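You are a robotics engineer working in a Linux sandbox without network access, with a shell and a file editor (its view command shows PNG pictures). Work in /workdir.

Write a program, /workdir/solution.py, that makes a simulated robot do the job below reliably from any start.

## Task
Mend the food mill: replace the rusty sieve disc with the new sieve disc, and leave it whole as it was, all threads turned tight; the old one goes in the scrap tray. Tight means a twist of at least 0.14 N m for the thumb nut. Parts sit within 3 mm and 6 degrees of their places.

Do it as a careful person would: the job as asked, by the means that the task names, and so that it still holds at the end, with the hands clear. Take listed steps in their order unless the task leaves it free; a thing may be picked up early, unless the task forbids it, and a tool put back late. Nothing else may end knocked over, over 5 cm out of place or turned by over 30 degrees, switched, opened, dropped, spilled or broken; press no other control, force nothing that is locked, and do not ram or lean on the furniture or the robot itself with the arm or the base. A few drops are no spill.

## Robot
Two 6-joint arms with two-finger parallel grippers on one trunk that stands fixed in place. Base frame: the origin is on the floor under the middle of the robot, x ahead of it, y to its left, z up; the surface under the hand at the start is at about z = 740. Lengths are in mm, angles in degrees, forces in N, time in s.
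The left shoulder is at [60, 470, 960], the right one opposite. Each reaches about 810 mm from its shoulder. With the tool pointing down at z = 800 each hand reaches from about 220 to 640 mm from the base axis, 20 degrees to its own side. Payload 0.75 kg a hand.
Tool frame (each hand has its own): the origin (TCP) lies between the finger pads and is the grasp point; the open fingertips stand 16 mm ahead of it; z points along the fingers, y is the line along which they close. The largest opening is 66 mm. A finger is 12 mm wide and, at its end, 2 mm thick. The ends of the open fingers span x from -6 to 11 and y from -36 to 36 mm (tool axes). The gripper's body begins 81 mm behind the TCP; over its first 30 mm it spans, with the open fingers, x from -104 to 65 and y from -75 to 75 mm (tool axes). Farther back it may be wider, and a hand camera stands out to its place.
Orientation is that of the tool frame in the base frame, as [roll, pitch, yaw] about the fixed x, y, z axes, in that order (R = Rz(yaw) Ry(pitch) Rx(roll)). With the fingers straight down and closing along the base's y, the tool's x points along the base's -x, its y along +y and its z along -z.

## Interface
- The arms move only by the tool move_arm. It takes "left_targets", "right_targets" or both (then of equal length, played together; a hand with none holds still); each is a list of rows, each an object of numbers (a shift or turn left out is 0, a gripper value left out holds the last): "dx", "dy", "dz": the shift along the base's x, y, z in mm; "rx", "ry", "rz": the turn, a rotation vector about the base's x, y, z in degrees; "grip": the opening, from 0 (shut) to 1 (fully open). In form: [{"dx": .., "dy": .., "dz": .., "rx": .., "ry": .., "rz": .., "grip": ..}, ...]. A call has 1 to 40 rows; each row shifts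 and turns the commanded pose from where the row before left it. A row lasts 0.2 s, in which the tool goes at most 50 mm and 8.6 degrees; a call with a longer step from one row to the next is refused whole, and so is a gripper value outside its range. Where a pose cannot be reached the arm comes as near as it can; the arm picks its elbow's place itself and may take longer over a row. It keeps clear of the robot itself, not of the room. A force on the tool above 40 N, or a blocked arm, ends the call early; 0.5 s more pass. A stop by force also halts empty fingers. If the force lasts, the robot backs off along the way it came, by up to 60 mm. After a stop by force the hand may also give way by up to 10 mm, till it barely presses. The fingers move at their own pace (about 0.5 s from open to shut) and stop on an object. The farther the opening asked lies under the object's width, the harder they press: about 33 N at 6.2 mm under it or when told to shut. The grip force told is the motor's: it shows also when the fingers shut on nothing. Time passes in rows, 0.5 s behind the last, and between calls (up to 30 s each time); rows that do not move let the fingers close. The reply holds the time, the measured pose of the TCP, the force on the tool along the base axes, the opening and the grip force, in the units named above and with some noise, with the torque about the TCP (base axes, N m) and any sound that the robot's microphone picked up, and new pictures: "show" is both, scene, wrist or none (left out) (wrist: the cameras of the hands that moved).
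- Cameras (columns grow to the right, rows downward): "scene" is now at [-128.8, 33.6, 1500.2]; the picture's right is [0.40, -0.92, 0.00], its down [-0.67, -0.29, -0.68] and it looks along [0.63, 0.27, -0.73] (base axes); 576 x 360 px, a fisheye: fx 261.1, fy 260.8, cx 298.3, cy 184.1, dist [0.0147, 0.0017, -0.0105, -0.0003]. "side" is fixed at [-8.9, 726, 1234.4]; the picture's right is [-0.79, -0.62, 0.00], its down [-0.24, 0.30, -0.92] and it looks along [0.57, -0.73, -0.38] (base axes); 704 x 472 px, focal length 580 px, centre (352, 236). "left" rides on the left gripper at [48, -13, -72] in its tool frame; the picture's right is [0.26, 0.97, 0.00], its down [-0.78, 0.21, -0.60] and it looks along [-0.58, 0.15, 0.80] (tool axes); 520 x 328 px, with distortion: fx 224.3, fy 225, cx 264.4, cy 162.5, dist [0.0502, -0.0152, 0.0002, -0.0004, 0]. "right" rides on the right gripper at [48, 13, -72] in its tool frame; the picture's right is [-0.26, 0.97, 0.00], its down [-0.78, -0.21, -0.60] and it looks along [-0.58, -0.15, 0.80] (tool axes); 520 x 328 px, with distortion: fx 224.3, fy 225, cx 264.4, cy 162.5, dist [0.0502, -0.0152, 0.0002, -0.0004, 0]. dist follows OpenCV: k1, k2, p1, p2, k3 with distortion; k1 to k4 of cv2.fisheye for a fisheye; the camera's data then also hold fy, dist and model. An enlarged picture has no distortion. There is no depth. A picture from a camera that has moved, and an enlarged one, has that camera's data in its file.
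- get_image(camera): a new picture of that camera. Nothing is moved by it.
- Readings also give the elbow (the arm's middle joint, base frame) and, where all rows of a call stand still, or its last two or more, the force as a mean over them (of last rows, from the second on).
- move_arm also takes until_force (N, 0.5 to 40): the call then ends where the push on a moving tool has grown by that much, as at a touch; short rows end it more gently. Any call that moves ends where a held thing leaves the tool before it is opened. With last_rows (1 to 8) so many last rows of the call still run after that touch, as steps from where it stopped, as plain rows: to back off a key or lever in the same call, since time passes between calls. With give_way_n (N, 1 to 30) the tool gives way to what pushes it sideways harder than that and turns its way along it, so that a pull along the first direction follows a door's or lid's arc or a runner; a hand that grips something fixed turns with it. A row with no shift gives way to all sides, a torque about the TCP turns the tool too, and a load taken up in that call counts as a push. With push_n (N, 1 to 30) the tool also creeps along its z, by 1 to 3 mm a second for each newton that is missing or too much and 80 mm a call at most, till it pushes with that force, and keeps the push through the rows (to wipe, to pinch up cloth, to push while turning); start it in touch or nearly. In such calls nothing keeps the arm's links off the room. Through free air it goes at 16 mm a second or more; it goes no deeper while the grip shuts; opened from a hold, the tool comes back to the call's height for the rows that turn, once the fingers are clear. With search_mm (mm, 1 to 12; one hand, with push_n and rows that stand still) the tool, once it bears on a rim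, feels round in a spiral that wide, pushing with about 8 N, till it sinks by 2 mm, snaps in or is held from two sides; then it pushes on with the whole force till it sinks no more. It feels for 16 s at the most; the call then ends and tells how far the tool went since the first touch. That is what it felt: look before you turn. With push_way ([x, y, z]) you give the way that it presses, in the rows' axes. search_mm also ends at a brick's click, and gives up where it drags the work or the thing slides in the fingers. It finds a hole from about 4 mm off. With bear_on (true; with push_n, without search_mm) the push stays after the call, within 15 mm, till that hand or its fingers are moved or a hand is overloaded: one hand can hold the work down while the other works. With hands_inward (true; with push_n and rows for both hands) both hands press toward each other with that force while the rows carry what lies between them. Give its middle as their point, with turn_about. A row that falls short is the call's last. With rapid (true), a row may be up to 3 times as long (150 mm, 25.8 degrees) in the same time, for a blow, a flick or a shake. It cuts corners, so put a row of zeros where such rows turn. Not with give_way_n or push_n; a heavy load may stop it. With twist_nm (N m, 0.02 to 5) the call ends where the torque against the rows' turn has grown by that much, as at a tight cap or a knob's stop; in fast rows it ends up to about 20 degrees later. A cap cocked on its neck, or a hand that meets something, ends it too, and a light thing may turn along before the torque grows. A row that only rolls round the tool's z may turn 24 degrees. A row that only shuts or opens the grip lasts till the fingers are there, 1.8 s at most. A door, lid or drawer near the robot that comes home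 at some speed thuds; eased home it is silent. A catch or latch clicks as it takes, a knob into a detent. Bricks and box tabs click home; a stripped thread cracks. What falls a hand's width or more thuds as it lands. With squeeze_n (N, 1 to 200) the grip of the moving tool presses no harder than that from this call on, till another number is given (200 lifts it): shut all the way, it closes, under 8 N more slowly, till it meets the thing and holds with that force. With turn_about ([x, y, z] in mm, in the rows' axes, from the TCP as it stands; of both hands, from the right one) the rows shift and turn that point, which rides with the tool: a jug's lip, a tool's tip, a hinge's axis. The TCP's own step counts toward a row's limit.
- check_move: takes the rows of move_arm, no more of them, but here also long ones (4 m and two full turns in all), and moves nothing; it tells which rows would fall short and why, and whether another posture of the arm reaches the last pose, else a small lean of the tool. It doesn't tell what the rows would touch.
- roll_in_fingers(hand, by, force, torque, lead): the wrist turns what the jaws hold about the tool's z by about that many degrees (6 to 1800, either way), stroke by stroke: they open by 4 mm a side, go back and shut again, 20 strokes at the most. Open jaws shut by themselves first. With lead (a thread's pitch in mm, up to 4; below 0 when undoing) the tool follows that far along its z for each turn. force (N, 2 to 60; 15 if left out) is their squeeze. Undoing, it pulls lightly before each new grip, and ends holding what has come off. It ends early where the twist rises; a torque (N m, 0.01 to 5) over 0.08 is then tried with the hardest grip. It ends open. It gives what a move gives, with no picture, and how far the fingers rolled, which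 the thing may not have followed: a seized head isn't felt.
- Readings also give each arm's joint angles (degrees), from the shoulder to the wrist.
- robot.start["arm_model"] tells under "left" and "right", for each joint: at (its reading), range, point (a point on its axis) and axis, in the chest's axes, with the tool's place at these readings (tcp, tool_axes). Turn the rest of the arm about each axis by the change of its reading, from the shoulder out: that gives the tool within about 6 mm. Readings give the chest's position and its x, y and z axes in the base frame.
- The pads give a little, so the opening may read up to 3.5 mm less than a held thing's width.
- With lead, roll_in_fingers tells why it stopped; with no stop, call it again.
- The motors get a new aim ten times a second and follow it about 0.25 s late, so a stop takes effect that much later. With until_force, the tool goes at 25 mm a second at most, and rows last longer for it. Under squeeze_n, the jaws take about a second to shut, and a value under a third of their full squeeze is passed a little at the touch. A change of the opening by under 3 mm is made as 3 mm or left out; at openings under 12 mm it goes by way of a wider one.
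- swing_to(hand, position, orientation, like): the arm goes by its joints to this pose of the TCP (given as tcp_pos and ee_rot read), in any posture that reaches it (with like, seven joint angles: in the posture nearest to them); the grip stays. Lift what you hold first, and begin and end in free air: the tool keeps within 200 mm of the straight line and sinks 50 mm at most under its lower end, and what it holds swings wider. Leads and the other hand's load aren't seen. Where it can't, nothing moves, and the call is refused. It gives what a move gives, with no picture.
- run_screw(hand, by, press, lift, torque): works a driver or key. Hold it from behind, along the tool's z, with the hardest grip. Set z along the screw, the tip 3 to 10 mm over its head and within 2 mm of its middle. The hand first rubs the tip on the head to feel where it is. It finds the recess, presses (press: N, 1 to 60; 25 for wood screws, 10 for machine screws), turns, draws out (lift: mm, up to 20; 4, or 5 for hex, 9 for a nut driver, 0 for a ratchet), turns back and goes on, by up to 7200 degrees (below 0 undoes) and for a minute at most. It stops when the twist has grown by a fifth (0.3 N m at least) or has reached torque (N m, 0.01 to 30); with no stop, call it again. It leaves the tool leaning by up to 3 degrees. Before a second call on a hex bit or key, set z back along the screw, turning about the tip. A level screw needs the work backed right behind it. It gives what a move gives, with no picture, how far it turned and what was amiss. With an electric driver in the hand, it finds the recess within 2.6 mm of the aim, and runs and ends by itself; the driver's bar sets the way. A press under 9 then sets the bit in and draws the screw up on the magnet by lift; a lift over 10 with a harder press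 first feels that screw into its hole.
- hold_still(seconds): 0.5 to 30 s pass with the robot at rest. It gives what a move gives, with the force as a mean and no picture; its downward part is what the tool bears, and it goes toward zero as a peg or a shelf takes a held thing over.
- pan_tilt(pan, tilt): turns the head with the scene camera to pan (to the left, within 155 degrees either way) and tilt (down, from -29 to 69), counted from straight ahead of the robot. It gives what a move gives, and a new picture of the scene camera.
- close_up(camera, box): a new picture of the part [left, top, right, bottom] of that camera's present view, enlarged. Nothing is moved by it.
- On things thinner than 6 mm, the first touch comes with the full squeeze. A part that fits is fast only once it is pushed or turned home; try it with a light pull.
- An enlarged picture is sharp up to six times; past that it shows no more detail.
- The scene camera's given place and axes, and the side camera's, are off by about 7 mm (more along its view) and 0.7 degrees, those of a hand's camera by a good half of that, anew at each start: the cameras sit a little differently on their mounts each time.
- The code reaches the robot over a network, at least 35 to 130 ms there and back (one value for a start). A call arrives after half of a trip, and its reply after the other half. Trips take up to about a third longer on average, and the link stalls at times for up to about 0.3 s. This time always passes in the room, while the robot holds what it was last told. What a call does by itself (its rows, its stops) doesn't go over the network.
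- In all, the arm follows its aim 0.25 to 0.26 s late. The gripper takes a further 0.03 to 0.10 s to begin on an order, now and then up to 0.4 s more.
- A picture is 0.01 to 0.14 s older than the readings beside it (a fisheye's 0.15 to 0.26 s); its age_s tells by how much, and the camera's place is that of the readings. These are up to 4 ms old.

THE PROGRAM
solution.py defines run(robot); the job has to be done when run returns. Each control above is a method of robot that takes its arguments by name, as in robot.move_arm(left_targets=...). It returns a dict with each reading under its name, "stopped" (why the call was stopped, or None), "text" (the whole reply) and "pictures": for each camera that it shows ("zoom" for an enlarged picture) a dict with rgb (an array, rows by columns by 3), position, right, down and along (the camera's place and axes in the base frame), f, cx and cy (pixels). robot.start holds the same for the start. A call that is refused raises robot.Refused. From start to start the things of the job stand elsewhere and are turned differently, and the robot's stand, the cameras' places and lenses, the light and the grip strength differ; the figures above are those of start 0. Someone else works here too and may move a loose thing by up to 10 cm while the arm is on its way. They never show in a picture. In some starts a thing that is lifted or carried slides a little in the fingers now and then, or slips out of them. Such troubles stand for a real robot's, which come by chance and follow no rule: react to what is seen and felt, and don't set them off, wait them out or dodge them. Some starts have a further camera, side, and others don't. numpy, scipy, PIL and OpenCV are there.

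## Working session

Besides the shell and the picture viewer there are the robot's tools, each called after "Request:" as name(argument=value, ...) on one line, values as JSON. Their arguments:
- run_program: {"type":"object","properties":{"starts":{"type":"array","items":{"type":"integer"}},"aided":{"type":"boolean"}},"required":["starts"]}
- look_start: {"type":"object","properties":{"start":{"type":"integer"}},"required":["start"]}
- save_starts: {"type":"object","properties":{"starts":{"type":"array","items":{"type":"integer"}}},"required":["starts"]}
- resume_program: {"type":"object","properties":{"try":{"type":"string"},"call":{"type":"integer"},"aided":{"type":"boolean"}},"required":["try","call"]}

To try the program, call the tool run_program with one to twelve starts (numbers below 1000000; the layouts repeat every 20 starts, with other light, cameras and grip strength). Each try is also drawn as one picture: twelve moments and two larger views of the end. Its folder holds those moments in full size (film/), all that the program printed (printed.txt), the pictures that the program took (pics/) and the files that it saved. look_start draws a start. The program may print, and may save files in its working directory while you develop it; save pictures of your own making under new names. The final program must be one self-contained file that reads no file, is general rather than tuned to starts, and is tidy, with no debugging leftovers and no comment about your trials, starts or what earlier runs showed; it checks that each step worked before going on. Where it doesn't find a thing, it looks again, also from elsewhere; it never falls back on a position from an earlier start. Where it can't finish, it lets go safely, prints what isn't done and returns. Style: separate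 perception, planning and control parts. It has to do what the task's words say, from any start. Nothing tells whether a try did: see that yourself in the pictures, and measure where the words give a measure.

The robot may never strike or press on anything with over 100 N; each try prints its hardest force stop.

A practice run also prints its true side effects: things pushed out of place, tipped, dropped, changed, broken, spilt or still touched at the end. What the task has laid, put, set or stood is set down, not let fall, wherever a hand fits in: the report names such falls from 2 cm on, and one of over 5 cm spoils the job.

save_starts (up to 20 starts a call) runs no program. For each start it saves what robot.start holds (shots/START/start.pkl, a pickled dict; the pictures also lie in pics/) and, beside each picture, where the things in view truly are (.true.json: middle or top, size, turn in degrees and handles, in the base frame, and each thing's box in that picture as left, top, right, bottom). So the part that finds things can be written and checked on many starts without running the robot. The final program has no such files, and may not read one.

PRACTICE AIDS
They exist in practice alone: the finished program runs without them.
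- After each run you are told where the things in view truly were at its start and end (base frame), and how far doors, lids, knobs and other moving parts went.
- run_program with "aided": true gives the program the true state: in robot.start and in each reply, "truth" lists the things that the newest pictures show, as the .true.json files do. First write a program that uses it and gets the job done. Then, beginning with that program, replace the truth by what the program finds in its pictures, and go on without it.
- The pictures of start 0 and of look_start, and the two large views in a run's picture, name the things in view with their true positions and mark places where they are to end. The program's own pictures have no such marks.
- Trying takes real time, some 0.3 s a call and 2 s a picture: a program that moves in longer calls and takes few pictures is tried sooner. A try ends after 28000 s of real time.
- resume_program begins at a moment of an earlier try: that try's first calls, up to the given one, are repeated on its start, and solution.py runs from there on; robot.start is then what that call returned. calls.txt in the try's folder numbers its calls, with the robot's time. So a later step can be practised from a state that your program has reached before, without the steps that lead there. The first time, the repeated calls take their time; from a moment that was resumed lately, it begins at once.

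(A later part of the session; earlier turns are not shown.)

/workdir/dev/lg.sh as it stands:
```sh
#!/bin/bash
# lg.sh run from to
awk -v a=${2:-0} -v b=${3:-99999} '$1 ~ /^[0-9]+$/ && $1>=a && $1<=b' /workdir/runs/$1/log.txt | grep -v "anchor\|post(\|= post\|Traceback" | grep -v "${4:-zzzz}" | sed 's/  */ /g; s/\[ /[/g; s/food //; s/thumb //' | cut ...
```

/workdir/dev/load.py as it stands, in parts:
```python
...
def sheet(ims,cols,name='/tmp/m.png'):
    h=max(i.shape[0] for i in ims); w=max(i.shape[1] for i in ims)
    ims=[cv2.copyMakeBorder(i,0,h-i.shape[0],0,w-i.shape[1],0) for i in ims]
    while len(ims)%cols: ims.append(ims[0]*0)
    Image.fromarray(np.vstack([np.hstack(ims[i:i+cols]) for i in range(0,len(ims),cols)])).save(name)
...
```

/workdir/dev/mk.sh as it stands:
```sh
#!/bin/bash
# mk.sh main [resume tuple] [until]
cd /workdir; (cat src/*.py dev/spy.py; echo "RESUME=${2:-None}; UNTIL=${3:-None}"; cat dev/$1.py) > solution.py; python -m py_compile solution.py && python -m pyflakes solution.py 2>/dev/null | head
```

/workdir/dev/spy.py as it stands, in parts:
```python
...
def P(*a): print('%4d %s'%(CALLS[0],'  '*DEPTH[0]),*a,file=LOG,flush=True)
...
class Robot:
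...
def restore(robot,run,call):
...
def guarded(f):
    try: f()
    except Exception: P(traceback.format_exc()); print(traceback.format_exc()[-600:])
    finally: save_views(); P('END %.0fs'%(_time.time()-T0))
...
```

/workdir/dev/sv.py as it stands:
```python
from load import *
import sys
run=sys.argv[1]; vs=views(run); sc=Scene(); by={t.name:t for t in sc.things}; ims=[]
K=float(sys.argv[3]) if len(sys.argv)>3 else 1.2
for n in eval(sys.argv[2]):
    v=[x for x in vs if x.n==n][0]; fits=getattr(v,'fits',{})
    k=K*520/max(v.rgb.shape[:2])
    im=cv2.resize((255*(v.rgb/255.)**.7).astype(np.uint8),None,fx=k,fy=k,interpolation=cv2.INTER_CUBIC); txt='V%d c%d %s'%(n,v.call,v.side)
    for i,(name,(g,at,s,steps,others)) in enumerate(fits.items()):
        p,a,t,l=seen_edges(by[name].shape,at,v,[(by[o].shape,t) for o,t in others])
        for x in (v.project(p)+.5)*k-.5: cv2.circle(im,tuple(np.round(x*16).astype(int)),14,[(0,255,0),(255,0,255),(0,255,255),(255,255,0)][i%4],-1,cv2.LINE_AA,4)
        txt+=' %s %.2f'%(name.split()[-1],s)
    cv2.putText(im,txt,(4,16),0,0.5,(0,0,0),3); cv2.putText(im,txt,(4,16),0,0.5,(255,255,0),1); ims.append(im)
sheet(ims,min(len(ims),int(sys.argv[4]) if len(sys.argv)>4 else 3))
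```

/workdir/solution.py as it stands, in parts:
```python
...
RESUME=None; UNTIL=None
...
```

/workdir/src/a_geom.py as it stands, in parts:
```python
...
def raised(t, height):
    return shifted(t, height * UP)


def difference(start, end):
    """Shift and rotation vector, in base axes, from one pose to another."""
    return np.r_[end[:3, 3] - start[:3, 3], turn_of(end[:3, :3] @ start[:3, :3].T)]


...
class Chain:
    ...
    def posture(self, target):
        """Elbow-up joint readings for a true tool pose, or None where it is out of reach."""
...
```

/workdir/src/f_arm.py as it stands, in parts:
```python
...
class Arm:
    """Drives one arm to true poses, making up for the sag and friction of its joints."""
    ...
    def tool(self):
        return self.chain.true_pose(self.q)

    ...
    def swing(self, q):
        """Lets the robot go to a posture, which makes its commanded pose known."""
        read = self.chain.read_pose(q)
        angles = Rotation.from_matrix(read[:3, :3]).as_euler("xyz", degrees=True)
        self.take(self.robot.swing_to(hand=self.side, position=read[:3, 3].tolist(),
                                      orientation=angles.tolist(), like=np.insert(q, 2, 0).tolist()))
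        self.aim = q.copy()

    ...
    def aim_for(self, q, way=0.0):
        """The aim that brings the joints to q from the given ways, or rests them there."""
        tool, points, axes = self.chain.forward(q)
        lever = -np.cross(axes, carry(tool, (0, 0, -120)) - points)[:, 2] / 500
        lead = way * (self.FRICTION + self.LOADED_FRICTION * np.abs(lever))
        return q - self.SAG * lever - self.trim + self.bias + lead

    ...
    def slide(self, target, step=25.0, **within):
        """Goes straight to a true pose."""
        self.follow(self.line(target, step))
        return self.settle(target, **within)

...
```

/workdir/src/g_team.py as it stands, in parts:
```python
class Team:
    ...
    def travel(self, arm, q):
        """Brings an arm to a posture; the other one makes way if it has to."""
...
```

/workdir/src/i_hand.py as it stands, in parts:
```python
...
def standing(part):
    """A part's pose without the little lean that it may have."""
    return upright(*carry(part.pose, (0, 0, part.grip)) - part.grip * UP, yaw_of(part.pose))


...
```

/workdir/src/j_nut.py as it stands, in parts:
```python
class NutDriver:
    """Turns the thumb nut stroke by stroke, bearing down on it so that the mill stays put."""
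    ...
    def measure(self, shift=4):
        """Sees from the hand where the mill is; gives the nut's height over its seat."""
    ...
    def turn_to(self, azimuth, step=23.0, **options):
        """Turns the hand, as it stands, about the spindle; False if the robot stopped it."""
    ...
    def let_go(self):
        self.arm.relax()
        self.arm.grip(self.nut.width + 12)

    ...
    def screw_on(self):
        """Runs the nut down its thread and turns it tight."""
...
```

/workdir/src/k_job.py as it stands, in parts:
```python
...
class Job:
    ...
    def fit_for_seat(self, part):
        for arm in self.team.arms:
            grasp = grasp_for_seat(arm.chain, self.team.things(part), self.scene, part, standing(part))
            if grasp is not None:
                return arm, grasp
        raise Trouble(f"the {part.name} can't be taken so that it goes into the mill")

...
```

View /workdir/runs/027_start1/film.png

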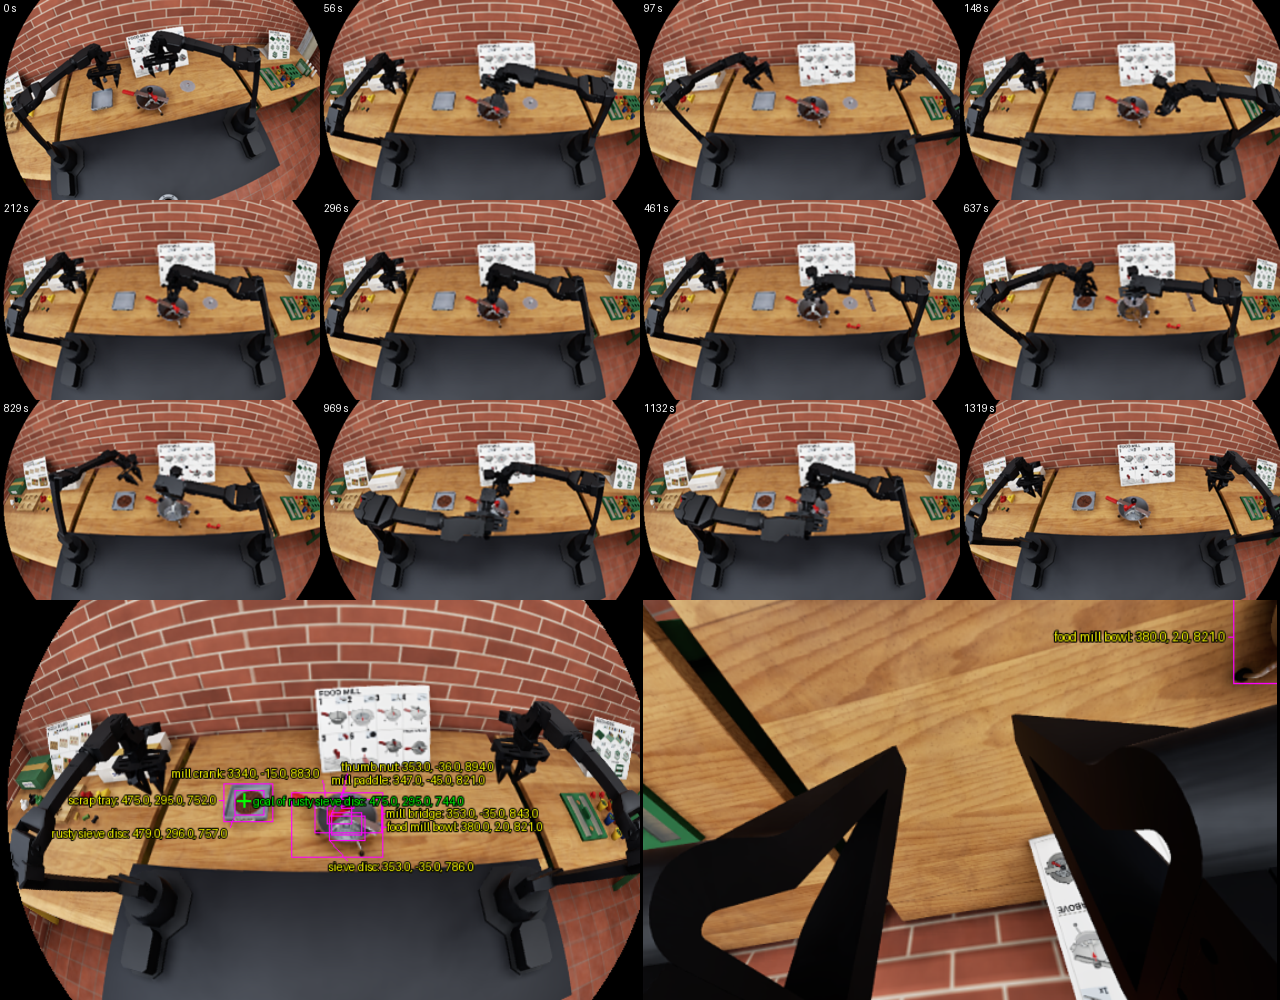

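```bash
cd /workdir && W=140 dev/lg.sh 027_start1 640 760 'locate\|feel_grip\|grip(\|refit(\|settle' | head -90
```

```text
 640 = install None T: bowl [381, 5, 821] y-121.0 t0; nut [354, -32, 900] y105.0 t0
 640 CHECKPOINT install nut 468s
 640 OFF [1.1 4.35 1.78 0. ]
 640 screw_on()
 640 approach(210)
 642 measure(8) -> 6.48 T: bowl [381, 5, 821] y-121.0 t0; crank [327, -42, 883] y-161.0 t3; nut [354, -32, 900] y105.0 t0
 653 measure() -> 6.06 T: bowl [381, 5, 821] y-121.0 t0; crank [327, -42, 883] y-161.0 t3; nut [354, -32, 900] y105.0 t0
 659 press(right, 7.00) -> None F[1. 1.9 8.1]
 660 turn_to(-100) -> True az-100.0 F[-2. -2. -0.2] Tz0.00
 663 turn_to(210) -> True az209.9 F[-1.5 -2.6 -0.4] Tz-0.01
 664 measure() -> 5.53 T: bowl [381, 5, 821] y-121.0 t0; crank [327, -42, 883] y-161.0 t3; nut [354, -33, 899] y156.0 t0
 670 press(right, 7.00) -> None F[1.7 1.9 9.2]
 671 turn_to(-100) -> True az-99.9 F[-2.6 -3.4 0. ] Tz0.00
 674 turn_to(210) -> True az210.0 F[0.3 0.6 0.6] Tz-0.02
 675 measure() -> 4.61 T: bowl [381, 5, 821] y-121.0 t0; crank [327, -42, 883] y-160.0 t3; nut [354, -33, 898] y-152.0 t0
 678 press(right, 7.00) -> None F[1.6 2.9 8.8]
 679 turn_to(-100) -> True az-99.9 F[-2.8 -4. 0.3] Tz0.00
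 682 turn_to(210) -> True az210.0 F[-0.2 -0.8 -1.4] Tz-0.04
 683 measure() -> 3.65 T: bowl [381, 5, 821] y-120.0 t0; crank [327, -43, 883] y-160.0 t3; nut [354, -34, 897] y-102.0 t0
 687 press(right, 7.00) -> None F[1.3 2. 8.1]
 688 turn_to(-100) -> True az-100.0 F[-4.1 -5. 0.2] Tz0.00
 691 turn_to(210) -> True az209.9 F[-2.5 -3.5 -1. ] Tz0.00
 692 measure() -> 3.01 T: bowl [381, 5, 821] y-121.0 t0; crank [327, -43, 883] y-160.0 t3; nut [353, -34, 896] y-52.0 t0
 698 press(right, 7.00) -> None F[1.3 1.6 9.1]
 699 turn_to(-100) -> True az-100.0 F[-0.9 -0.6 0.3] Tz0.03
 702 turn_to(210) -> True az209.8 F[0.2 -0.5 -1.1] Tz-0.03
 703 measure() -> 1.92 T: bowl [379, 3, 821] y-119.0 t0; crank [326, -46, 883] y-159.0 t3; nut [352, -36, 896] y7.0 t0
 706 press(right, 7.00) -> None F[2.1 1.8 7.7]
 707 turn_to(-100) -> True az-99.9 F[-2.6 -4.7 0.3] Tz0.01
 710 turn_to(210) -> True az210.1 F[1.4 3.3 -0.2] Tz0.04
 711 measure() -> 1.05 T: bowl [379, 3, 821] y-120.0 t0; crank [326, -46, 883] y-159.0 t3; nut [352, -36, 895] y60.0 t0
 717 press(right, 12.00) -> None F[0. -1.9 11.4]
 717 creep(-100)
 718 turn_to(198.09, 6) -> True az198.1 F[0.6 0.4 12.4] Tz0.06
 719 turn_to(186.09, 6) -> True az186.3 F[-1.7 -2.1 8.9] Tz0.08
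 720 turn_to(174.25, 6) -> True az174.5 F[0.8 0.1 9.8] Tz0.09
 721 turn_to(170.47, 6) -> True az170.6 F[1.2 0. 11.5] Tz0.05
 722 turn_to(158.57, 6) -> True az158.6 F[0.6 -0.6 9.9] Tz0.08
 723 turn_to(146.64, 6) -> True az146.8 F[-0.8 0. 9.7] Tz0.04
 724 turn_to(134.75, 6) -> True az134.8 F[1.4 0.8 10.6] Tz0.08
 725 turn_to(122.83, 6) -> True az122.7 F[0.8 -0.2 12.4] Tz0.03
 726 turn_to(110.73, 6) -> True az111.1 F[-0.7 -0.7 5. ] Tz0.02
 727 turn_to(99.12, 6) -> True az99.4 F[-0.8 -0.6 8. ] Tz0.08
 728 turn_to(87.44, 6) -> True az87.8 F[-0.1 -0.8 11.6] Tz0.08
 729 turn_to(75.78, 6) -> True az76.3 F[-0.6 -0.3 7.1] Tz0.06
 730 turn_to(64.29, 6) -> True az64.7 F[0.7 1.3 7.9] Tz0.04
 731 turn_to(52.66, 6) -> True az52.6 F[-0.2 0.3 10.2] Tz0.07
 732 turn_to(40.56, 6) -> True az40.5 F[-0.3 1. 8.7] Tz0.06
 733 turn_to(28.46, 6) -> True az27.8 F[-0.2 -1.1 4.2] Tz0.04
 734 turn_to(15.82, 6) -> True az16.1 F[0.5 1.9 3.1] Tz0.11
 735 turn_to(12.12, 6) -> True az12.6 F[2.3 3.2 10.2] Tz0.03
 736 turn_to(0.65, 6) -> True az2.1 F[1.9 2.7 7.8] Tz0.13
 737 turn_to(-1.93, 6) -> True az-0.8 F[1. 3.1 8.5] Tz0.08
 738 turn_to(-12.79, 6) -> True az-11.7 F[1.8 0.3 5.9] Tz0.03
 739 turn_to(-23.65, 6) -> True az-21.5 F[1.4 2.4 9.2] Tz0.12
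 740 turn_to(-25.52, 6) -> True az-24.5 F[0.3 1.9 9.2] Tz0.06
 741 turn_to(-36.50, 6) -> True az-34.9 F[0.2 -1. 8.5] Tz0.03
 742 turn_to(-46.87, 6) -> True az-44.6 F[0.7 -1. 9.5] Tz0.08
 743 turn_to(-56.62, 6) -> True az-54.9 F[-0.1 -0.4 9.7] Tz0.10
 744 turn_to(-58.92, 6) -> True az-58.4 F[1.7 1.6 8.5] Tz0.05
 745 turn_to(-70.35, 6) -> True az-67.9 F[1.2 -0.2 8.5] Tz0.22
 746 turn_to(-71.90, 6) -> True az-70.9 F[3.6 2.1 8.3] Tz0.24
 746 = creep True 
 749 measure() -> 0.20 T: bowl [380, 2, 821] y-121.0 t0; crank [334, -15, 883] y132.0 t3; nut [353, -36, 894] y110.0 t0
 750 CHECKPOINT screw on 568s
 752 CHECKPOINT rest 570s
 752 END 571s
```

```bash
cd /workdir && W=150 dev/lg.sh 027_start1 300 418 'locate\|feel_grip\|grip(\|refit(food\|align' | head -90; grep -n "STOP\|SOUND\|OFF\|!!" runs/027_start1/log.txt | tr -s ' ' | cut -c1-200
```

```text
 300 lift(right) -> None F[2.8 0.8 -1.1]
 300 = take right T: bowl [381, 5, 821] y-121.0 t0; disc [454, -294, 798] y-133.0 t0; rusty [479, 296, 757] y-167.0 t0
 300 thread_on(right, <0.0 0.0 0.0 y-120.0 l0.0>)
 302 refit(new disc, [V59], arr) -> True s0.64 d[-1.52 0.1 2.04 0.32 2.2 0.31] <359.3 -41.3 919.1 y118.3 l2.4>
 303 settle(right, <359.5 -42.4 942.6 y-171.8 l151.9>) -> 0.37 [0.5 0.22 -0.94 -0.09 0.01 0.19]
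 306 refit(new disc, [V60,V61], arr) -> True s0.49 d[-0.05 -0.19 0.94 0.32 -1.81 0.06] <361.9 -42.3 916.7 y118.0 l1.9>
 311 settle(right, <361.2 -41.9 941.7 y-171.8 l153.7>) -> 0.86 [0.34 -0.01 -0.05 0.03 -0.1 -0.02]
 314 lower(right, <361.2 -41.9 934.7 y-171.8 l153.7>) -> 1.80 F[-0.1 -0.3 -1.1]
 316 refit(new disc, [V62,V63], arr) -> True s0.49 d[0.11 -0.14 -0.61 -0.05 0.09 -0.02] <363.2 -43.3 909.0 y118.1 l0.1>
 317 settle(right, <361.6 -41.8 937.1 y-171.6 l153.6>) -> 0.53 [0.15 0.15 0.03 -0.18 0.12 0.15]
 319 refit(new disc, [V64,V65], arr) -> True s0.49 d[-0.08 -0.02 -0.02 0.1 -0.15 0.04] <363.6 -42.0 909.5 y118.3 l0.4>
 321 lower(right, <361.5 -41.7 935.4 y-171.7 l153.8>) -> 0.84 F[1.8 2.5 -1.1]
 323 refit(new disc, [V66,V67], arr) -> True s0.49 d[-0.13 -0.02 0.05 0.12 -0.26 0.05] <363.2 -42.6 908.8 y118.2 l0.5>
 325 settle(right, <361.8 -41.7 936.2 y-171.7 l154.0>) -> 0.83 [0.31 -0.11 -0.08 0.1 -0.01 -0.28]
 329 lower(right, <361.8 -41.7 918.0 y-171.7 l154.0>) -> -0.63 F[-0.8 -1.9 -2.5]
 331 refit(new disc, [V68,V69], arr) -> True s0.51 d[0.25 -0. -0.19 -0.14 0.41 -0.05] <363.2 -43.6 889.6 y118.4 l0.6>
 337 settle(right, <361.0 -41.5 917.6 y-171.8 l153.6>) -> 1.43 [-0.1 0.56 -0.29 0.07 0.12 -0.07]
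 339 refit(new disc, [V70,V71], arr) -> True s0.52 d[-0.07 -0.07 0.32 -0.09 0.08 -0.04] <363.3 -42.3 890.5 y118.2 l0.2>
 359 lower(right, <360.9 -41.7 800.4 y-171.8 l153.5>) -> -0.35 F[-1.7 -2.9 0. ]
 361 withdraw(right, new disc) -> None F[1.7 4.2 2.1]
 362 refit(new disc, [V72], arr) -> True s0.83 d[-0.38 -0.09 -0.65 -0.38 0.77 0.01] <363.9 -40.9 772.1 y118.2 l0.5>
 362 = install None T: bowl [381, 5, 821] y-121.0 t0; disc [355, -32, 786] y-15.0 t0; rusty [479, 296, 757] y-167.0 t0
 362 CHECKPOINT install new disc 307s
 362 OFF [0.8 -0.89 0.55 0. ]
 362 install(paddle)
 362 take(paddle, method)
 362 pick(right, paddle, <2.2 -2.7 87.4 y-50.0 l154.0>)
 364 refit(paddle, [V73], arr) -> True s0.74 d[-1.59 -0.19 -0.33 0. 0. -0.11] <520.7 -157.0 739.7 y-115.7 l0.0>
 366 settle(right, <517.3 -157.9 851.1 y-165.7 l154.0>) -> 0.50 [-0.3 0.47 1.49 0.05 0.12 -0.22]
 367 refit(paddle, [V74], arr) -> True s0.70 d[0.36 -0.07 -0.15 0. 0. -0.89] <521.1 -157.1 739.5 y-116.5 l0.0>
 368 settle(right, <517.7 -157.9 835.0 y-166.5 l154.0>) -> 0.76 [0.67 -0.09 2.27 0.14 -0.05 -0.13]
 371 settle(right, <517.7 -157.9 827.0 y-166.5 l154.0>) -> 0.78 [-0.45 0.12 -0.66 0.05 0.07 -0.13]
 375 lift(right) -> None F[-1.9 -1.5 -2.4]
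 375 = take right T: bowl [381, 5, 821] y-121.0 t0; paddle [509, -157, 830] y-115.0 t0
 375 thread_on(right, <0.0 0.0 0.0 y-0.0 l0.0>)
 377 refit(paddle, [V75], arr) -> True s0.68 d[0.05 -0.59 0.13 -0.3 -0.11 0.16] <361.3 -42.2 915.6 y-121.3 l0.2>
 379 settle(right, <360.1 -41.9 1002.1 y-172.0 l154.1>) -> 0.57 [0.75 0.42 -0.78 -0.21 -0.03 -0.05]
 381 refit(paddle, [V76,V77], arr) -> True s0.57 d[-0.68 -0.12 0.53 -0.01 -0.11 -0.09] <362.0 -41.8 916.1 y-121.7 l0.2>
 382 settle(right, <360.9 -41.9 1001.6 y-171.8 l154.2>) -> 0.29 [0. -0. -0.42 -0.01 0.05 0.17]
 387 lower(right, <360.9 -41.9 971.9 y-171.8 l154.2>) -> -1.28 F[0.8 1.6 -0.3]
 389 refit(paddle, [V78,V79], arr) -> True s0.54 d[0.08 0.28 0.01 0.17 -0.16 0.16] <363.2 -41.4 883.8 y-121.3 l0.2>
 393 lower(right, <361.0 -41.8 954.6 y-171.9 l154.3>) -> -1.14 F[0.1 0.7 0.2]
 395 refit(paddle, [V80,V81], arr) -> True s0.56 d[0.41 -0.04 -0.25 -0.03 -0.16 0.29] <364.1 -41.9 866.5 y-121.5 l0.2>
 401 settle(right, <361.1 -41.8 953.7 y-172.2 l154.5>) -> 2.07 [-0.8 0.21 0.32 -0. 0.15 0.11]
 415 lower(right, <361.1 -41.8 864.0 y-172.2 l154.5>) -> 0.10 F[-1.6 0.7 3.1]
 417 withdraw(right, paddle) -> None F[0.7 0.8 -0.5]
 418 refit(paddle, [V82], arr) -> True s0.73 d[-0.05 -0.19 -0.08 0.12 -0.3 -0.11] <365.0 -40.4 777.1 y-121.7 l1.0>
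 418 = install None T: bowl [381, 5, 821] y-121.0 t0; paddle [349, -42, 821] y-120.0 t0
 418 CHECKPOINT install paddle 339s
 418 OFF [1.93 0.11 0.98 -0. ]
 418 install(bridge)
 418 take(bridge, method)
 418 pick(right, bridge, <-0.0 -3.5 25.9 y-90.0 l154.0>)
316: 362 OFF [ 0.8 -0.89 0.55 0. ]
372: 418 OFF [ 1.93 0.11 0.98 -0. ]
464: 501 OFF [2.35 1.26 0.6 0.15]
492: 533 STOP move_arm stopped in row 13 (right hand): the force on the tool passed its limit at 40 N (the readings are from after the stop) (hand on the other arm); the commanded pose is now the meas
553: 594 OFF [0.74 0.24 3.03 0.32]
605: 640 OFF [1.1 4.35 1.78 0. ]
```

```bash
cd /workdir && W=170 dev/lg.sh 027_start1 515 540 'locate\|feel_grip\|grip(\|refit(food' | head -30; grep -n "post" runs/027_start1/log.txt | tr -s ' ' | awk '$2>515 && $2<545' | tr '\n' ';'; echo; echo START7; W=190 dev/lg.sh 027_start7 305 330 'xx' | head -30;  W=250 dev/lg.sh 027_start7 0 10; echo START0;  W=190 dev/lg.sh 027_start0 660 700 'refit(food' | head -40
```

```text
 517 settle(right, <284.5 -256.5 772.7 y-26.0 l154.0>) -> 0.63 [-0.13 -0.62 0.28 -0.31 -0.2 -0.09]
 521 settle(right, <284.5 -256.5 764.7 y-26.0 l154.0>) -> 0.92 [-0.09 -0.55 0.09 0.03 -0.04 -0.03]
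 525 lift(right) -> None F[2.1 0.6 -1.6]
 525 = take right T: bowl [381, 5, 821] y-121.0 t0; crank [268, -274, 803] y-104.0 t0
 525 thread_on(right, <0.0 0.0 0.0 y-0.0 l0.0>)
 527 refit(crank, [V105], arr) -> True s0.63 d[-0.38 0.62 -0.78 -0.33 0.64 1.03] <361.4 -39.8 915.7 y-160.8 l0.7>
 528 settle(right, <364.1 -45.5 940.5 y-82.7 l153.7>) -> 0.78 [1.14 0.21 0.49 -0.31 0.06 -0.06]
 528 align(right, function, 49.80)
 532 refit(crank, [V106,V107], arr) -> True s0.66 d[0.27 0.16 -0.1 0.48 -0.41 0.57] <293.7 -432.2 1027.6 y100.0 l25.5>
 533 STOP move_arm stopped in row 13 (right hand): the force on the tool passed its limit at 40 N (the readings are from after the stop) (hand on the other arm); the comm
 538 settle(right, <363.4 -45.3 940.5 y-83.3 l154.1>) -> 7.09 [-0.85 -2.71 -5.7 -0.7 0.41 -0.21]
 540 refit(crank, [V108,V109], arr) -> True s0.52 d[0.08 -1.52 0.34 -1.18 -0.1 -0.71] <363.8 -39.8 920.8 y-162.5 l0.7>
485: 528 post(right);486: 530 = post left ;
START7
 305 refit(new disc, [V60], arr) -> False s0.21 d[-6.91 2.54 0.22 0. 0. -0.01] <390.5 -428.8 740.0 y0.1 l0.0>
 305 !! locate Lost [the new disc is not where it was]
 305 !! pick Lost [the new disc is not where it was]
 305 !! take Lost [the new disc is not where it was]
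 305 !! install Lost [the new disc is not where it was]
 305 recover(Lost the new disc is not where it was)
 305 find(new disc)
 311 sightings(new disc, [V62,V63,V64], [<0.0 0.0 0.0 y0.0 l0.0>,<0.0 0.0 27.9 y93.8 l151.6>,<0.0 0.0 26.3 y180.0 l180.0>]) -> [[<373.7 -415.2 766.3 y180.0 l180.0>,0.50],[<390.0 -429.2 740.0
 311 inspect(new disc)
 313 refit(new disc, [V65], arr) -> False s0.23 d[3.81 8.32 0. -0. 0. -0.03] <373.7 -415.2 766.3 y180.0 l180.0>
 313 inspect(new disc)
 315 refit(new disc, [V66], arr) -> False s0.16 d[2.9 19.28 0. 0. 0. 0.11] <390.0 -429.2 740.0 y0.1 l0.0>
 315 inspect(new disc)
 317 refit(new disc, [V67], arr) -> True s0.37 d[-5.14 12.79 0. -0. -0. 0.34] <380.4 -407.4 767.9 y118.1 l151.6>
 319 refit(new disc, [V67,V68], arr) -> False s0.19 d[-0.02 -0.33 0. -0. -0. 0.85] <380.4 -407.4 767.9 y118.1 l151.6>
 319 inspect(new disc)
 321 refit(new disc, [V69], arr) -> False s0.24 d[13.2 5.54 0. -0. -0. -0.17] <359.7 161.5 767.9 y-26.0 l151.6>
 321 !! find Trouble [the new disc is nowhere to be seen]
 321 !! recover Trouble [the new disc is nowhere to be seen]
 321 END 287s
 0 survey()
 6 sightings(mill, [V1,V2,V3], [<0.0 0.0 0.0 y0.0 l0.0>]) -> [[<362.3 -145.0 740.0 y-102.1 l0.0>,0.37],[<362.9 -146.3 740.0 y-102.7 l0.0>,0.37],[<362.7 -146.1 740.0 y84.0 l0.0>,0.30],[<362.3 -145.0 740.0 y77.4 l0.0>,0.29],[<362.2 -145.3 740.0 y137.8 
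 6 sightings(leaflet, [V1,V2,V3], [<0.0 0.0 0.0 y0.0 l0.0>]) -> [[<669.2 -73.4 740.0 y-89.7 l0.0>,0.61],[<805.1 -193.3 740.0 y179.6 l0.0>,0.42],[<736.5 286.4 740.0 y90.6 l0.0>,0.38],[<691.4 -295.9 740.0 y-89.7 l0.0>,0.36],[<689.8 -73.5 740.0 y90.1 l0
 6 sightings(scrap tray, [V1,V2,V3], [<0.0 0.0 0.0 y0.0 l0.0>]) -> [[<416.8 188.0 740.0 y90.4 l0.0>,0.52],[<416.7 188.4 740.0 y90.2 l0.0>,0.49]] 
 6 sightings(new disc, [V1,V2,V3], [<0.0 0.0 0.0 y0.0 l0.0>]) -> [[<390.5 -428.8 740.0 y0.1 l0.0>,0.50],[<392.2 168.3 740.0 y0.0 l0.0>,0.15],[<395.0 168.4 740.0 y-0.0 l0.0>,0.13]] 
 6 calibrate()
START0
 660 refit(crank, [V137], arr) -> True s0.69 d[0.01 -0.19 -0.81 2.61 0.1 -0.58] <464.4 -82.6 864.4 y-90.8 l2.7>
 660 = install None T: bowl [440, -49, 821] y-51.0 t0; crank [466, -116, 883] y-91.0 t3
 660 CHECKPOINT install crank 472s
 660 OFF [0.65 -0.59 2.69 -0.38]
 660 install(nut)
 660 take(nut, method)
 660 pick(right, nut, <0.0 3.5 21.4 y90.0 l154.0>)
 662 locate(right, nut, 8)
 663 refit(nut, [V138], arr) -> True s0.67 d[-0.47 0.39 0.2 0. 0. -0.28] <441.0 -279.4 740.2 y-123.8 l0.0>
 664 grip(right, 43.90) -> 43.80 F[-0.7 0. -0.1]
 671 settle(right, <443.9 -281.3 785.6 y-33.8 l154.0>) -> 6.67 [9.12 4.11 8.58 0.37 0.48 1.17]
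 671 locate(right, nut, 3)
 672 refit(nut, [V139], arr) -> True s0.64 d[-0.25 -0.08 -0.19 0. 0. 0.24] <440.8 -279.5 740.0 y-123.5 l0.0>
 679 settle(right, <443.7 -281.4 769.4 y-33.5 l154.0>) -> 4.70 [4.41 1.61 3.96 0.17 -0.09 0.19]
 686 settle(right, <443.7 -281.4 761.4 y-33.5 l154.0>) -> 1.35 [0.8 -0.12 0.95 -0.03 0.01 -0.07]
 687 grip(right, 0) -> 15.40 F[-1.2 1. 0.3]
 687 !! pick Lost [the nut is not where it was]
 687 !! take Lost [the nut is not where it was]
 687 !! install Lost [the nut is not where it was]
 687 recover(Lost the nut is not where it was)
 689 grip(right, 43.90) -> 43.60 F[2.8 0.8 0.4]
 690 withdraw(right, nut) -> None F[1. 0.8 -0.2]
 690 find(nut)
 696 sightings(nut, [V141,V142,V143], [<0.0 0.0 0.0 y0.0 l0.0>,<0.0 0.0 14.8 y-37.5 l90.0>,<0.0 0.0 15.7 y180.0 l180.0>,<0.0 0.0 5.9 y5.5 l42.6>]) -> [] 
 696 !! find Trouble [the nut is nowhere to be seen]
 696 !! recover Trouble [the nut is nowhere to be seen]
 696 END 492s
```

```bash
cd /workdir && W=150 dev/lg.sh 027_start0 0 660 'xx' | grep "settle" | awk '{print $1, $(NF-6)}' | tr '\n' ';' | cut -c1-1500; echo; grep -n "STOP\|SOUND\|OFF\|!!" runs/027_start0/log.txt | tr -s ' ' | cut -c1-160; cd dev; python - <<'E'
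import subprocess,cv2,numpy as np
subprocess.run('python sv.py 027_start7 "[60,66,67]" 0.85 3; cp /tmp/m.png /tmp/a.png; python sv.py 027_start0 "[138,139,141]" 0.85 3',shell=True)
from load import sheet
sheet([cv2.imread(f)[...,::-1] for f in('/tmp/a.png','/tmp/m.png')],1)
E
```

```text
64 0.99;65 0.16;68 0.72;79 [0.03;92 1.18;105 0.90;120 2.51;129 0.60;141 0.71;149 0.90;162 0.46;164 0.94;166 0.67;172 0.27;182 0.27;184 0.48;185 0.46;194 [0.43;205 0.40;207 0.84;211 0.60;221 0.84;233 0.55;235 0.43;237 0.34;248 0.48;262 0.28;266 0.23;272 0.45;283 0.27;294 0.59;298 0.45;300 0.63;307 0.31;331 0.79;333 0.54;334 0.93;341 0.63;347 0.65;359 0.94;385 0.41;387 0.93;389 1.00;398 0.92;403 0.62;408 0.46;419 0.25;431 2.01;457 0.59;475 0.87;477 0.74;478 0.94;500 0.66;502 0.95;503 [0.17;510 0.82;519 0.82;536 1.61;541 0.91;551 0.88;563 2.00;582 1.86;588 0.52;593 0.50;607 2.29;616 3.51;623 0.68;627 0.66;643 1.26;651 0.47;

268: 315 !! locate Lost [the new disc is not where it was]
269: 315 !! pick Lost [the new disc is not where it was]
270: 315 !! take Lost [the new disc is not where it was]
271: 315 !! install Lost [the new disc is not where it was]
337: 380 OFF [ 1.02 -1.6 0.56 0. ]
400: 449 OFF [1.31 0.12 0.73 1.26]
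410: 458 !! locate Lost [the bridge is not where it was]
411: 458 !! pick Lost [the bridge is not where it was]
412: 458 !! take Lost [the bridge is not where it was]
413: 458 !! install Lost [the bridge is not where it was]
439: 483 STOP move_arm stopped in row 5 (right hand): the held thing left the tool; the commanded pose is now the measured one
440: 483 !! thread_on Dropped [the bridge is not where it was]
441: 483 !! install Dropped [the bridge is not where it was]
529: 571 OFF [ 1.12 -0.3 0.7 -0.38]
603: 660 OFF [ 0.65 -0.59 2.69 -0.38]
616: 687 !! pick Lost [the thumb nut is not where it was]
617: 687 !! take Lost [the thumb nut is not where it was]
618: 687 !! install Lost [the thumb nut is not where it was]
624: 696 !! find Trouble [the thumb nut is nowhere to be seen]
625: 696 !! recover Trouble [the thumb nut is nowhere to be seen]
```

View /tmp/m.png

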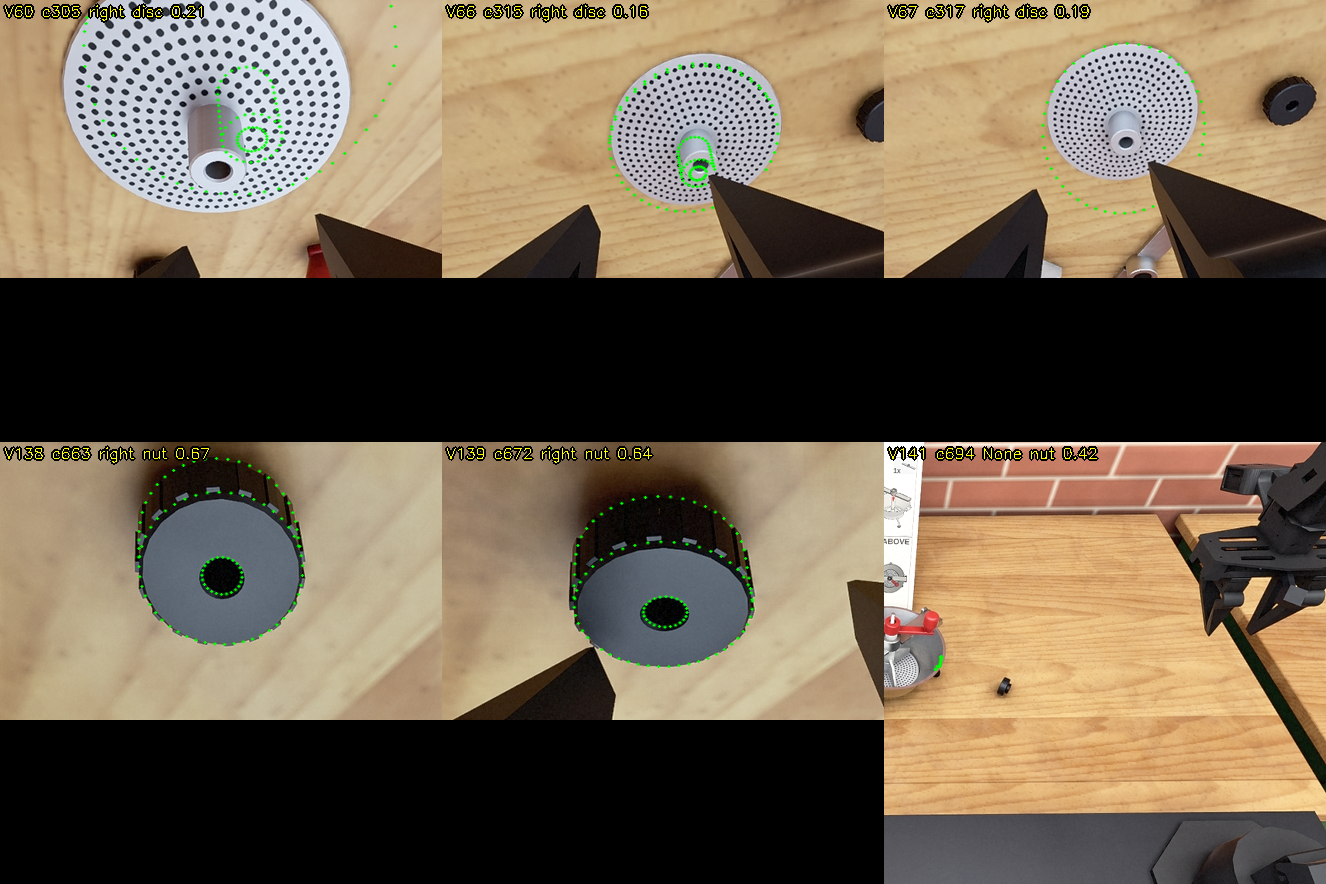

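```bash
cd /workdir && cat >> dev/spy.py <<'E'
def verbose():
    _send=Arm.send
    def send(self,rows,**o):
        a0=self.q; r=_send(self,rows,**o)
        P('send',self.side,len(rows),'q',self.q.round(1),'res',self.aim_for(self.q)-self.aim,'trim',self.trim,'F',self.force,'T',self.torque,[l for l in self.reply['text'].split('\n') if 'short' in l or 'reach' in l or 'near' in l]); return r
    Arm.send=send
E
cat > dev/m_dbg.py <<'E'
def run(robot):
    robot=Robot(robot); job=JOB[0]=restore(robot,*RESUME[:2]); verbose(); R=job.team.arms[0]
    def go():
        R.send([{}]); 
        _route=route
        def rt(*a):
            p=_route(*a); P('route',len(p),np.min(p,0),np.max(p,0)); return p
        globals()['route']=rt
        arm,grasp=job.fit_for_seat(job.scene.nut)
        job.team.travel(arm, arm.chain.posture(raised(standing(job.scene.nut) @ grasp, 60)))
        P(arm.reply['text'])
        arm.slide(raised(standing(job.scene.nut) @ grasp, 44), 15, across=1.5, height=3, angle=1.5)
    guarded(go)
E
dev/mk.sh m_dbg "('027_start0',660)"
```

```text
(no output)
```

Request:
resume_program(try="027_start0", call=660, aided=true)

```text
start 0: the program ran to its end; ended at 1191 s after 13 calls; force stops 0; side effects: none; picture: runs/028_start0/film.png
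truly, at the start (base frame, mm): food mill bowl middle [439.0, -46.0, 821.0], turned -48.0 degrees; sieve disc middle [534.0, -342.0, 753.0], turned 177.0 degrees; mill paddle middle [475.0, -92.0, 821.0], turned -48.0 degrees; mill bridge middle [467.0, -83.0, 843.0], turned -48.0 degrees; mill crank middle [468.0, -112.0, 883.0], turned -88.0 degrees; thumb nut middle [467.0, -83.0, 894.0], turned -48.0 degrees; rusty sieve disc middle [467.0, -83.0, 786.0], turned -48.0 degrees; scrap tray top [525.0, 295.0, 744.0], turned -90.0 degrees
truly, at the end (base frame, mm): food mill bowl middle [440.0, -49.0, 821.0], turned -51.0 degrees; sieve disc middle [467.0, -86.0, 786.0], turned -169.0 degrees; mill paddle middle [474.0, -97.0, 821.0], turned -50.0 degrees; mill bridge middle [467.0, -87.0, 843.0], turned 129.0 degrees; mill crank middle [466.0, -116.0, 883.0], turned -91.0 degrees; thumb nut middle [442.0, -284.0, 748.0], turned 170.0 degrees; rusty sieve disc middle [526.0, 293.0, 757.0], turned -11.0 degrees; scrap tray top [525.0, 295.0, 744.0], turned -90.0 degrees; leaflet middle [734.0, 58.0, 873.0], turned -93.0 degrees; scrap tray middle [525.0, 295.0, 752.0], turned -90.0 degrees
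```

```bash
cd /workdir && cat runs/028_start0/log.txt | tr -s ' ' | cut -c1-260 | head -60;  W=150 dev/lg.sh 027_start0 620 661 'refit\|grip(\|align'; python -c "
import pickle,numpy as np
np.set_printoptions(precision=2,suppress=True)
for k,v in pickle.load(open('runs/027_start0/states.pkl','rb')).items(): print(k,v['name'],v['arms'][0]['trim'])"
```

```text
 664 send right 1 q [ 53.1 41. 55.2 -27.8 80.6 87.3] res [-0.01 -0.1 -0.06 0.01 -0.18 -0.14] trim [ 0.03 1.47 -3.17 0.27 2.56 -1.23] F [3.1 3.3 0.6] T [-0.09 0.08 -0.05] []
 664 route 40 [ 17.03 25.06 47.64 -27.64 74.66 -135.92] [53.09 40.73 86.8 18.65 97.47 86.21]
 666 send right 45 q [ 16.9 34.6 90. 19. 72.1 -135.2] res [-0.16 -1.87 3.19 0.32 -2.56 0.69] trim [ 0.03 1.47 -3.17 0.27 2.56 -1.23] F [-1.3 0. -0.4] T [ 0.02 -0.06 0.02] []
 666 clock: 1179.6
left_tcp_pos: [522.6, 109.2, 988.0]
left_ee_rot: [145.5, 36.5, 34.7]
left_force: [0.7, 0.7, 0.2]
left_wrist_torque: [0.0, 0.03, 0.01]
left_width: 33.9
left_grip_force: 0.0
left_joint angles: [23.9, 36.6, 0.0, 62.0, 48.9, 71.0, -122.2]
left_elbow: [266.9, 377.9, 1165.0]
right_tcp_pos: [439.0, -290.2, 819.9]
right_ee_rot: [178.6, 23.8, -36.7]
right_force: [-1.3, 0.0, -0.4]
right_wrist_torque: [0.02, -0.06, 0.02]
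right_width: 37.8
right_grip_force: 0.1
right_joint angles: [16.9, 34.6, 0.0, 90.0, 19.0, 72.1, -135.2]
right_elbow: [270.1, -405.9, 1173.0]
right joints allow a turn about the tool's z of: [310.0, -40.0]
chest position: [-0.0, 0.0, 959.9]
chest axes: [[1.0, 0.0, 0.0], [0.0, 1.0, 0.0], [0.0, 0.0, 1.0]]
head pan, tilt: [0.0, 52.0]
 667 send right 7 q [ 17. 36.4 90.4 19.3 70.1 -136. ] res [-0.04 -1.83 3.23 0.44 -2.63 0.69] trim [-0. 1.15 -3.01 0.33 2.4 -1.09] F [-1.4 -0.8 -0.8] T [ 0.01 0. -0.06] []
 668 send right 5 q [ 17. 36.4 91.1 19.3 68.9 -136.7] res [-0.01 -1.16 2.9 0.33 -2.37 0.06] trim [-0.01 0.83 -2.85 0.42 2.24 -0.95] F [ 3.7 0.6 -0.1] T [-0.02 0.09 0.03] []
 669 send right 5 q [ 16.9 36.4 91.2 19.3 68.8 -136.7] res [-0.12 -0.95 2.64 0.19 -2.11 0.25] trim [-0.01 0.51 -2.69 0.49 2.08 -0.94] F [ 1.7 0.7 -0.5] T [-0.04 0.08 0.05] []
 670 send right 5 q [ 17. 36.6 91.2 19.2 69. -136.6] res [ 0.01 -0.73 2.57 0.09 -1.85 0.4 ] trim [-0.01 0.19 -2.53 0.53 1.92 -0.89] F [-1.6 -0.4 -0.1] T [ 0. -0.08 -0.06] []
 671 send right 5 q [ 17. 36.9 91.1 19.1 69.1 -136.8] res [-0.01 -0.42 2.56 0.06 -1.84 0.16] trim [-0.01 -0.11 -2.37 0.54 1.76 -0.81] F [ 0.4 -0.4 -0.2] T [-0.01 0.02 0.06] []
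 672 send right 5 q [ 17. 37.1 90.9 19.2 69.2 -136.7] res [-0.01 -0.25 2.35 0.1 -1.77 0.26] trim [-0.01 -0.29 -2.21 0.56 1.6 -0.78] F [-0.1 -0.4 0.4] T [0. 0.06 0.04] []
 673 send right 5 q [ 16.9 37.2 90.7 19.2 69.5 -137. ] res [-0.16 -0.18 2.25 0.11 -1.58 -0.07] trim [-0.01 -0.4 -2.05 0.56 1.44 -0.72] F [-3.7 -1.5 -0.2] T [ 0.02 -0.12 -0.01] []
 673 settle(right, <444.4 -281.7 805.4 y-33.5 l154.0>) -> 5.80 [7.8 3.85 7.57 0.14 0.61 0.96]
 673 END 388s
 623 settle(right, <460.9 -80.3 939.8 y151.1 l154.3>) -> 0.68 [-0.01 -0.17 -1.71 0.01 -0.07 -0.09]
 627 settle(right, <461.2 -80.6 939.4 y151.0 l154.1>) -> 0.66 [-0.07 0.25 -0.11 -0.31 0.12 0.09]
 630 lower(right, <461.2 -80.6 932.4 y151.0 l154.1>) -> -1.18 F[-0.1 0.1 0.5]
 635 lower(right, <461.4 -80.6 914.8 y150.7 l154.9>) -> -2.17 F[3.9 5.6 0.2]
 643 settle(right, <461.1 -80.7 912.3 y151.1 l154.1>) -> 1.26 [0.49 0.11 -0.25 -0.24 -0.04 0.01]
 651 settle(right, <461.4 -80.7 912.5 y151.0 l154.7>) -> 0.47 [0.15 -0.11 -1.17 0.07 -0.01 -0.06]
 657 lower(right, <461.4 -80.7 889.1 y151.0 l154.7>) -> 0.21 F[-1.4 -1.7 -1.1]
 659 withdraw(right, crank) -> None F[2.8 4.5 0.8]
 659 locate(right, crank, 3)
 660 = install None T: bowl [440, -49, 821] y-51.0 t0; crank [466, -116, 883] y-91.0 t3
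 660 CHECKPOINT install crank 472s
 660 OFF [0.65 -0.59 2.69 -0.38]
 660 install(nut)
 660 take(nut, method)
 660 pick(right, nut, <0.0 3.5 21.4 y90.0 l154.0>)
60 survey [ 0.   -0.22  0.26 -0.07 -0.14  0.04]
158 unscrew [-0.01 -0.37  0.83  0.05 -0.46 -0.24]
178 remove thumb nut [-0.04 -0.07  0.44  0.07 -0.17 -0.26]
201 remove crank [-0.1   0.09  0.29 -0.16 -0.09 -0.04]
227 remove bridge [-0.02  0.1   0.3  -0.29 -0.15 -0.09]
254 remove paddle [-0.02 -0.04  0.35  0.04 -0.12 -0.26]
313 scrap [ 0.1  -0.09  0.33 -0.39 -0.11  0.21]
380 install new disc [ 0.1  -0.21  0.74 -0.15 -0.57 -0.27]
449 install paddle [ 0.14 -0.43  1.14 -0.03 -0.41  0.12]
571 install bridge [ 0.34  0.52 -1.27 -1.03  1.47  0.62]
660 install crank [ 0.03  1.47 -3.17  0.27  2.56 -1.23]
```

```bash
cd /workdir && cat > dev/m_dbg.py <<'E'
def run(robot):
    robot=Robot(robot); job=JOB[0]=restore(robot,*RESUME[:2]); R=job.team.arms[0]; D=job.driver
    def truth():
        robot.get_image(camera='right'); return ' '.join('%s y%s t%s'%(n.split()[-1],t.get('yaw'),t.get('tilt')) for n,t in TRUTH.items() if n.split()[-1] in('nut','crank','bowl','paddle'))
    def creep(end):
        n=0
        while D.azimuth>end:
            NutDriver._t(D,D.azimuth-(4 if R.torque[2]>0.09 else 12),6)
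            if D.azimuth<40 or n: P('az %.1f lag %.2f'%(D.azimuth,R.aim[5]+R.trim[5]-R.q[5]),'F',R.force,'T',R.torque,'z %.2f'%R.tool[2,3],truth())
            if R.torque[2]>0.6: return True
        if end>-99: return False
        D.let_go(); D.turn_to(210); D.measure(); D.grasp(210,True); n=1
        for i in range(16):
            NutDriver._t(D,D.azimuth-4,6); P('az %.1f lag %.2f'%(D.azimuth,R.aim[5]+R.trim[5]-R.q[5]),'F',R.force,'T',R.torque,'z %.2f'%R.tool[2,3],truth())
        return True
    NutDriver._t=TURN; D.creep=creep
    def go():
        t=R.reply['clock']; a=R.tool; R.swing(R.aim); P('swing',R.reply['clock']-t,difference(a,R.tool))
        D.screw_on()
    guarded(go)
E
sed -i 's/^spy(Scene,.refit./TURN=NutDriver.turn_to\n&/' dev/spy.py; dev/mk.sh m_dbg "('027_start1',640)"
```

```text
(no output)
```

Request:
resume_program(try="027_start1", call=640, aided=true)

```text
start 1: the program ran to its end; ended at 1329 s after 157 calls; force stops 1, the hardest at 40 N; side effects: none; picture: runs/029_start1/film.png
truly, at the start (base frame, mm): food mill bowl middle [381.0, 5.0, 821.0], turned -121.0 degrees; sieve disc middle [454.0, -295.0, 753.0], turned -134.0 degrees; mill paddle middle [347.0, -43.0, 821.0], turned -121.0 degrees; mill bridge middle [353.0, -33.0, 843.0], turned -121.0 degrees; mill crank middle [327.0, -42.0, 883.0], turned -161.0 degrees; thumb nut middle [353.0, -33.0, 894.0], turned -121.0 degrees; rusty sieve disc middle [353.0, -33.0, 786.0], turned -121.0 degrees; scrap tray top [475.0, 295.0, 744.0], turned -90.0 degrees; scrap tray middle [475.0, 295.0, 752.0], turned -90.0 degrees; leaflet middle [735.0, -155.0, 873.0], turned -83.0 degrees
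truly, at the end (base frame, mm): food mill bowl middle [382.0, 6.0, 821.0], turned -121.0 degrees; sieve disc middle [355.0, -31.0, 786.0], turned -15.0 degrees; mill paddle middle [349.0, -41.0, 821.0], turned -122.0 degrees; mill bridge middle [355.0, -30.0, 843.0], turned -121.0 degrees; mill crank middle [328.0, -43.0, 883.0], turned -157.0 degrees; thumb nut middle [355.0, -31.0, 895.0], turned -9.0 degrees; rusty sieve disc middle [479.0, 296.0, 757.0], turned -167.0 degrees; scrap tray top [475.0, 295.0, 744.0], turned -90.0 degrees; scrap tray middle [475.0, 295.0, 752.0], turned -90.0 degrees; leaflet middle [735.0, -155.0, 873.0], turned -83.0 degrees
```

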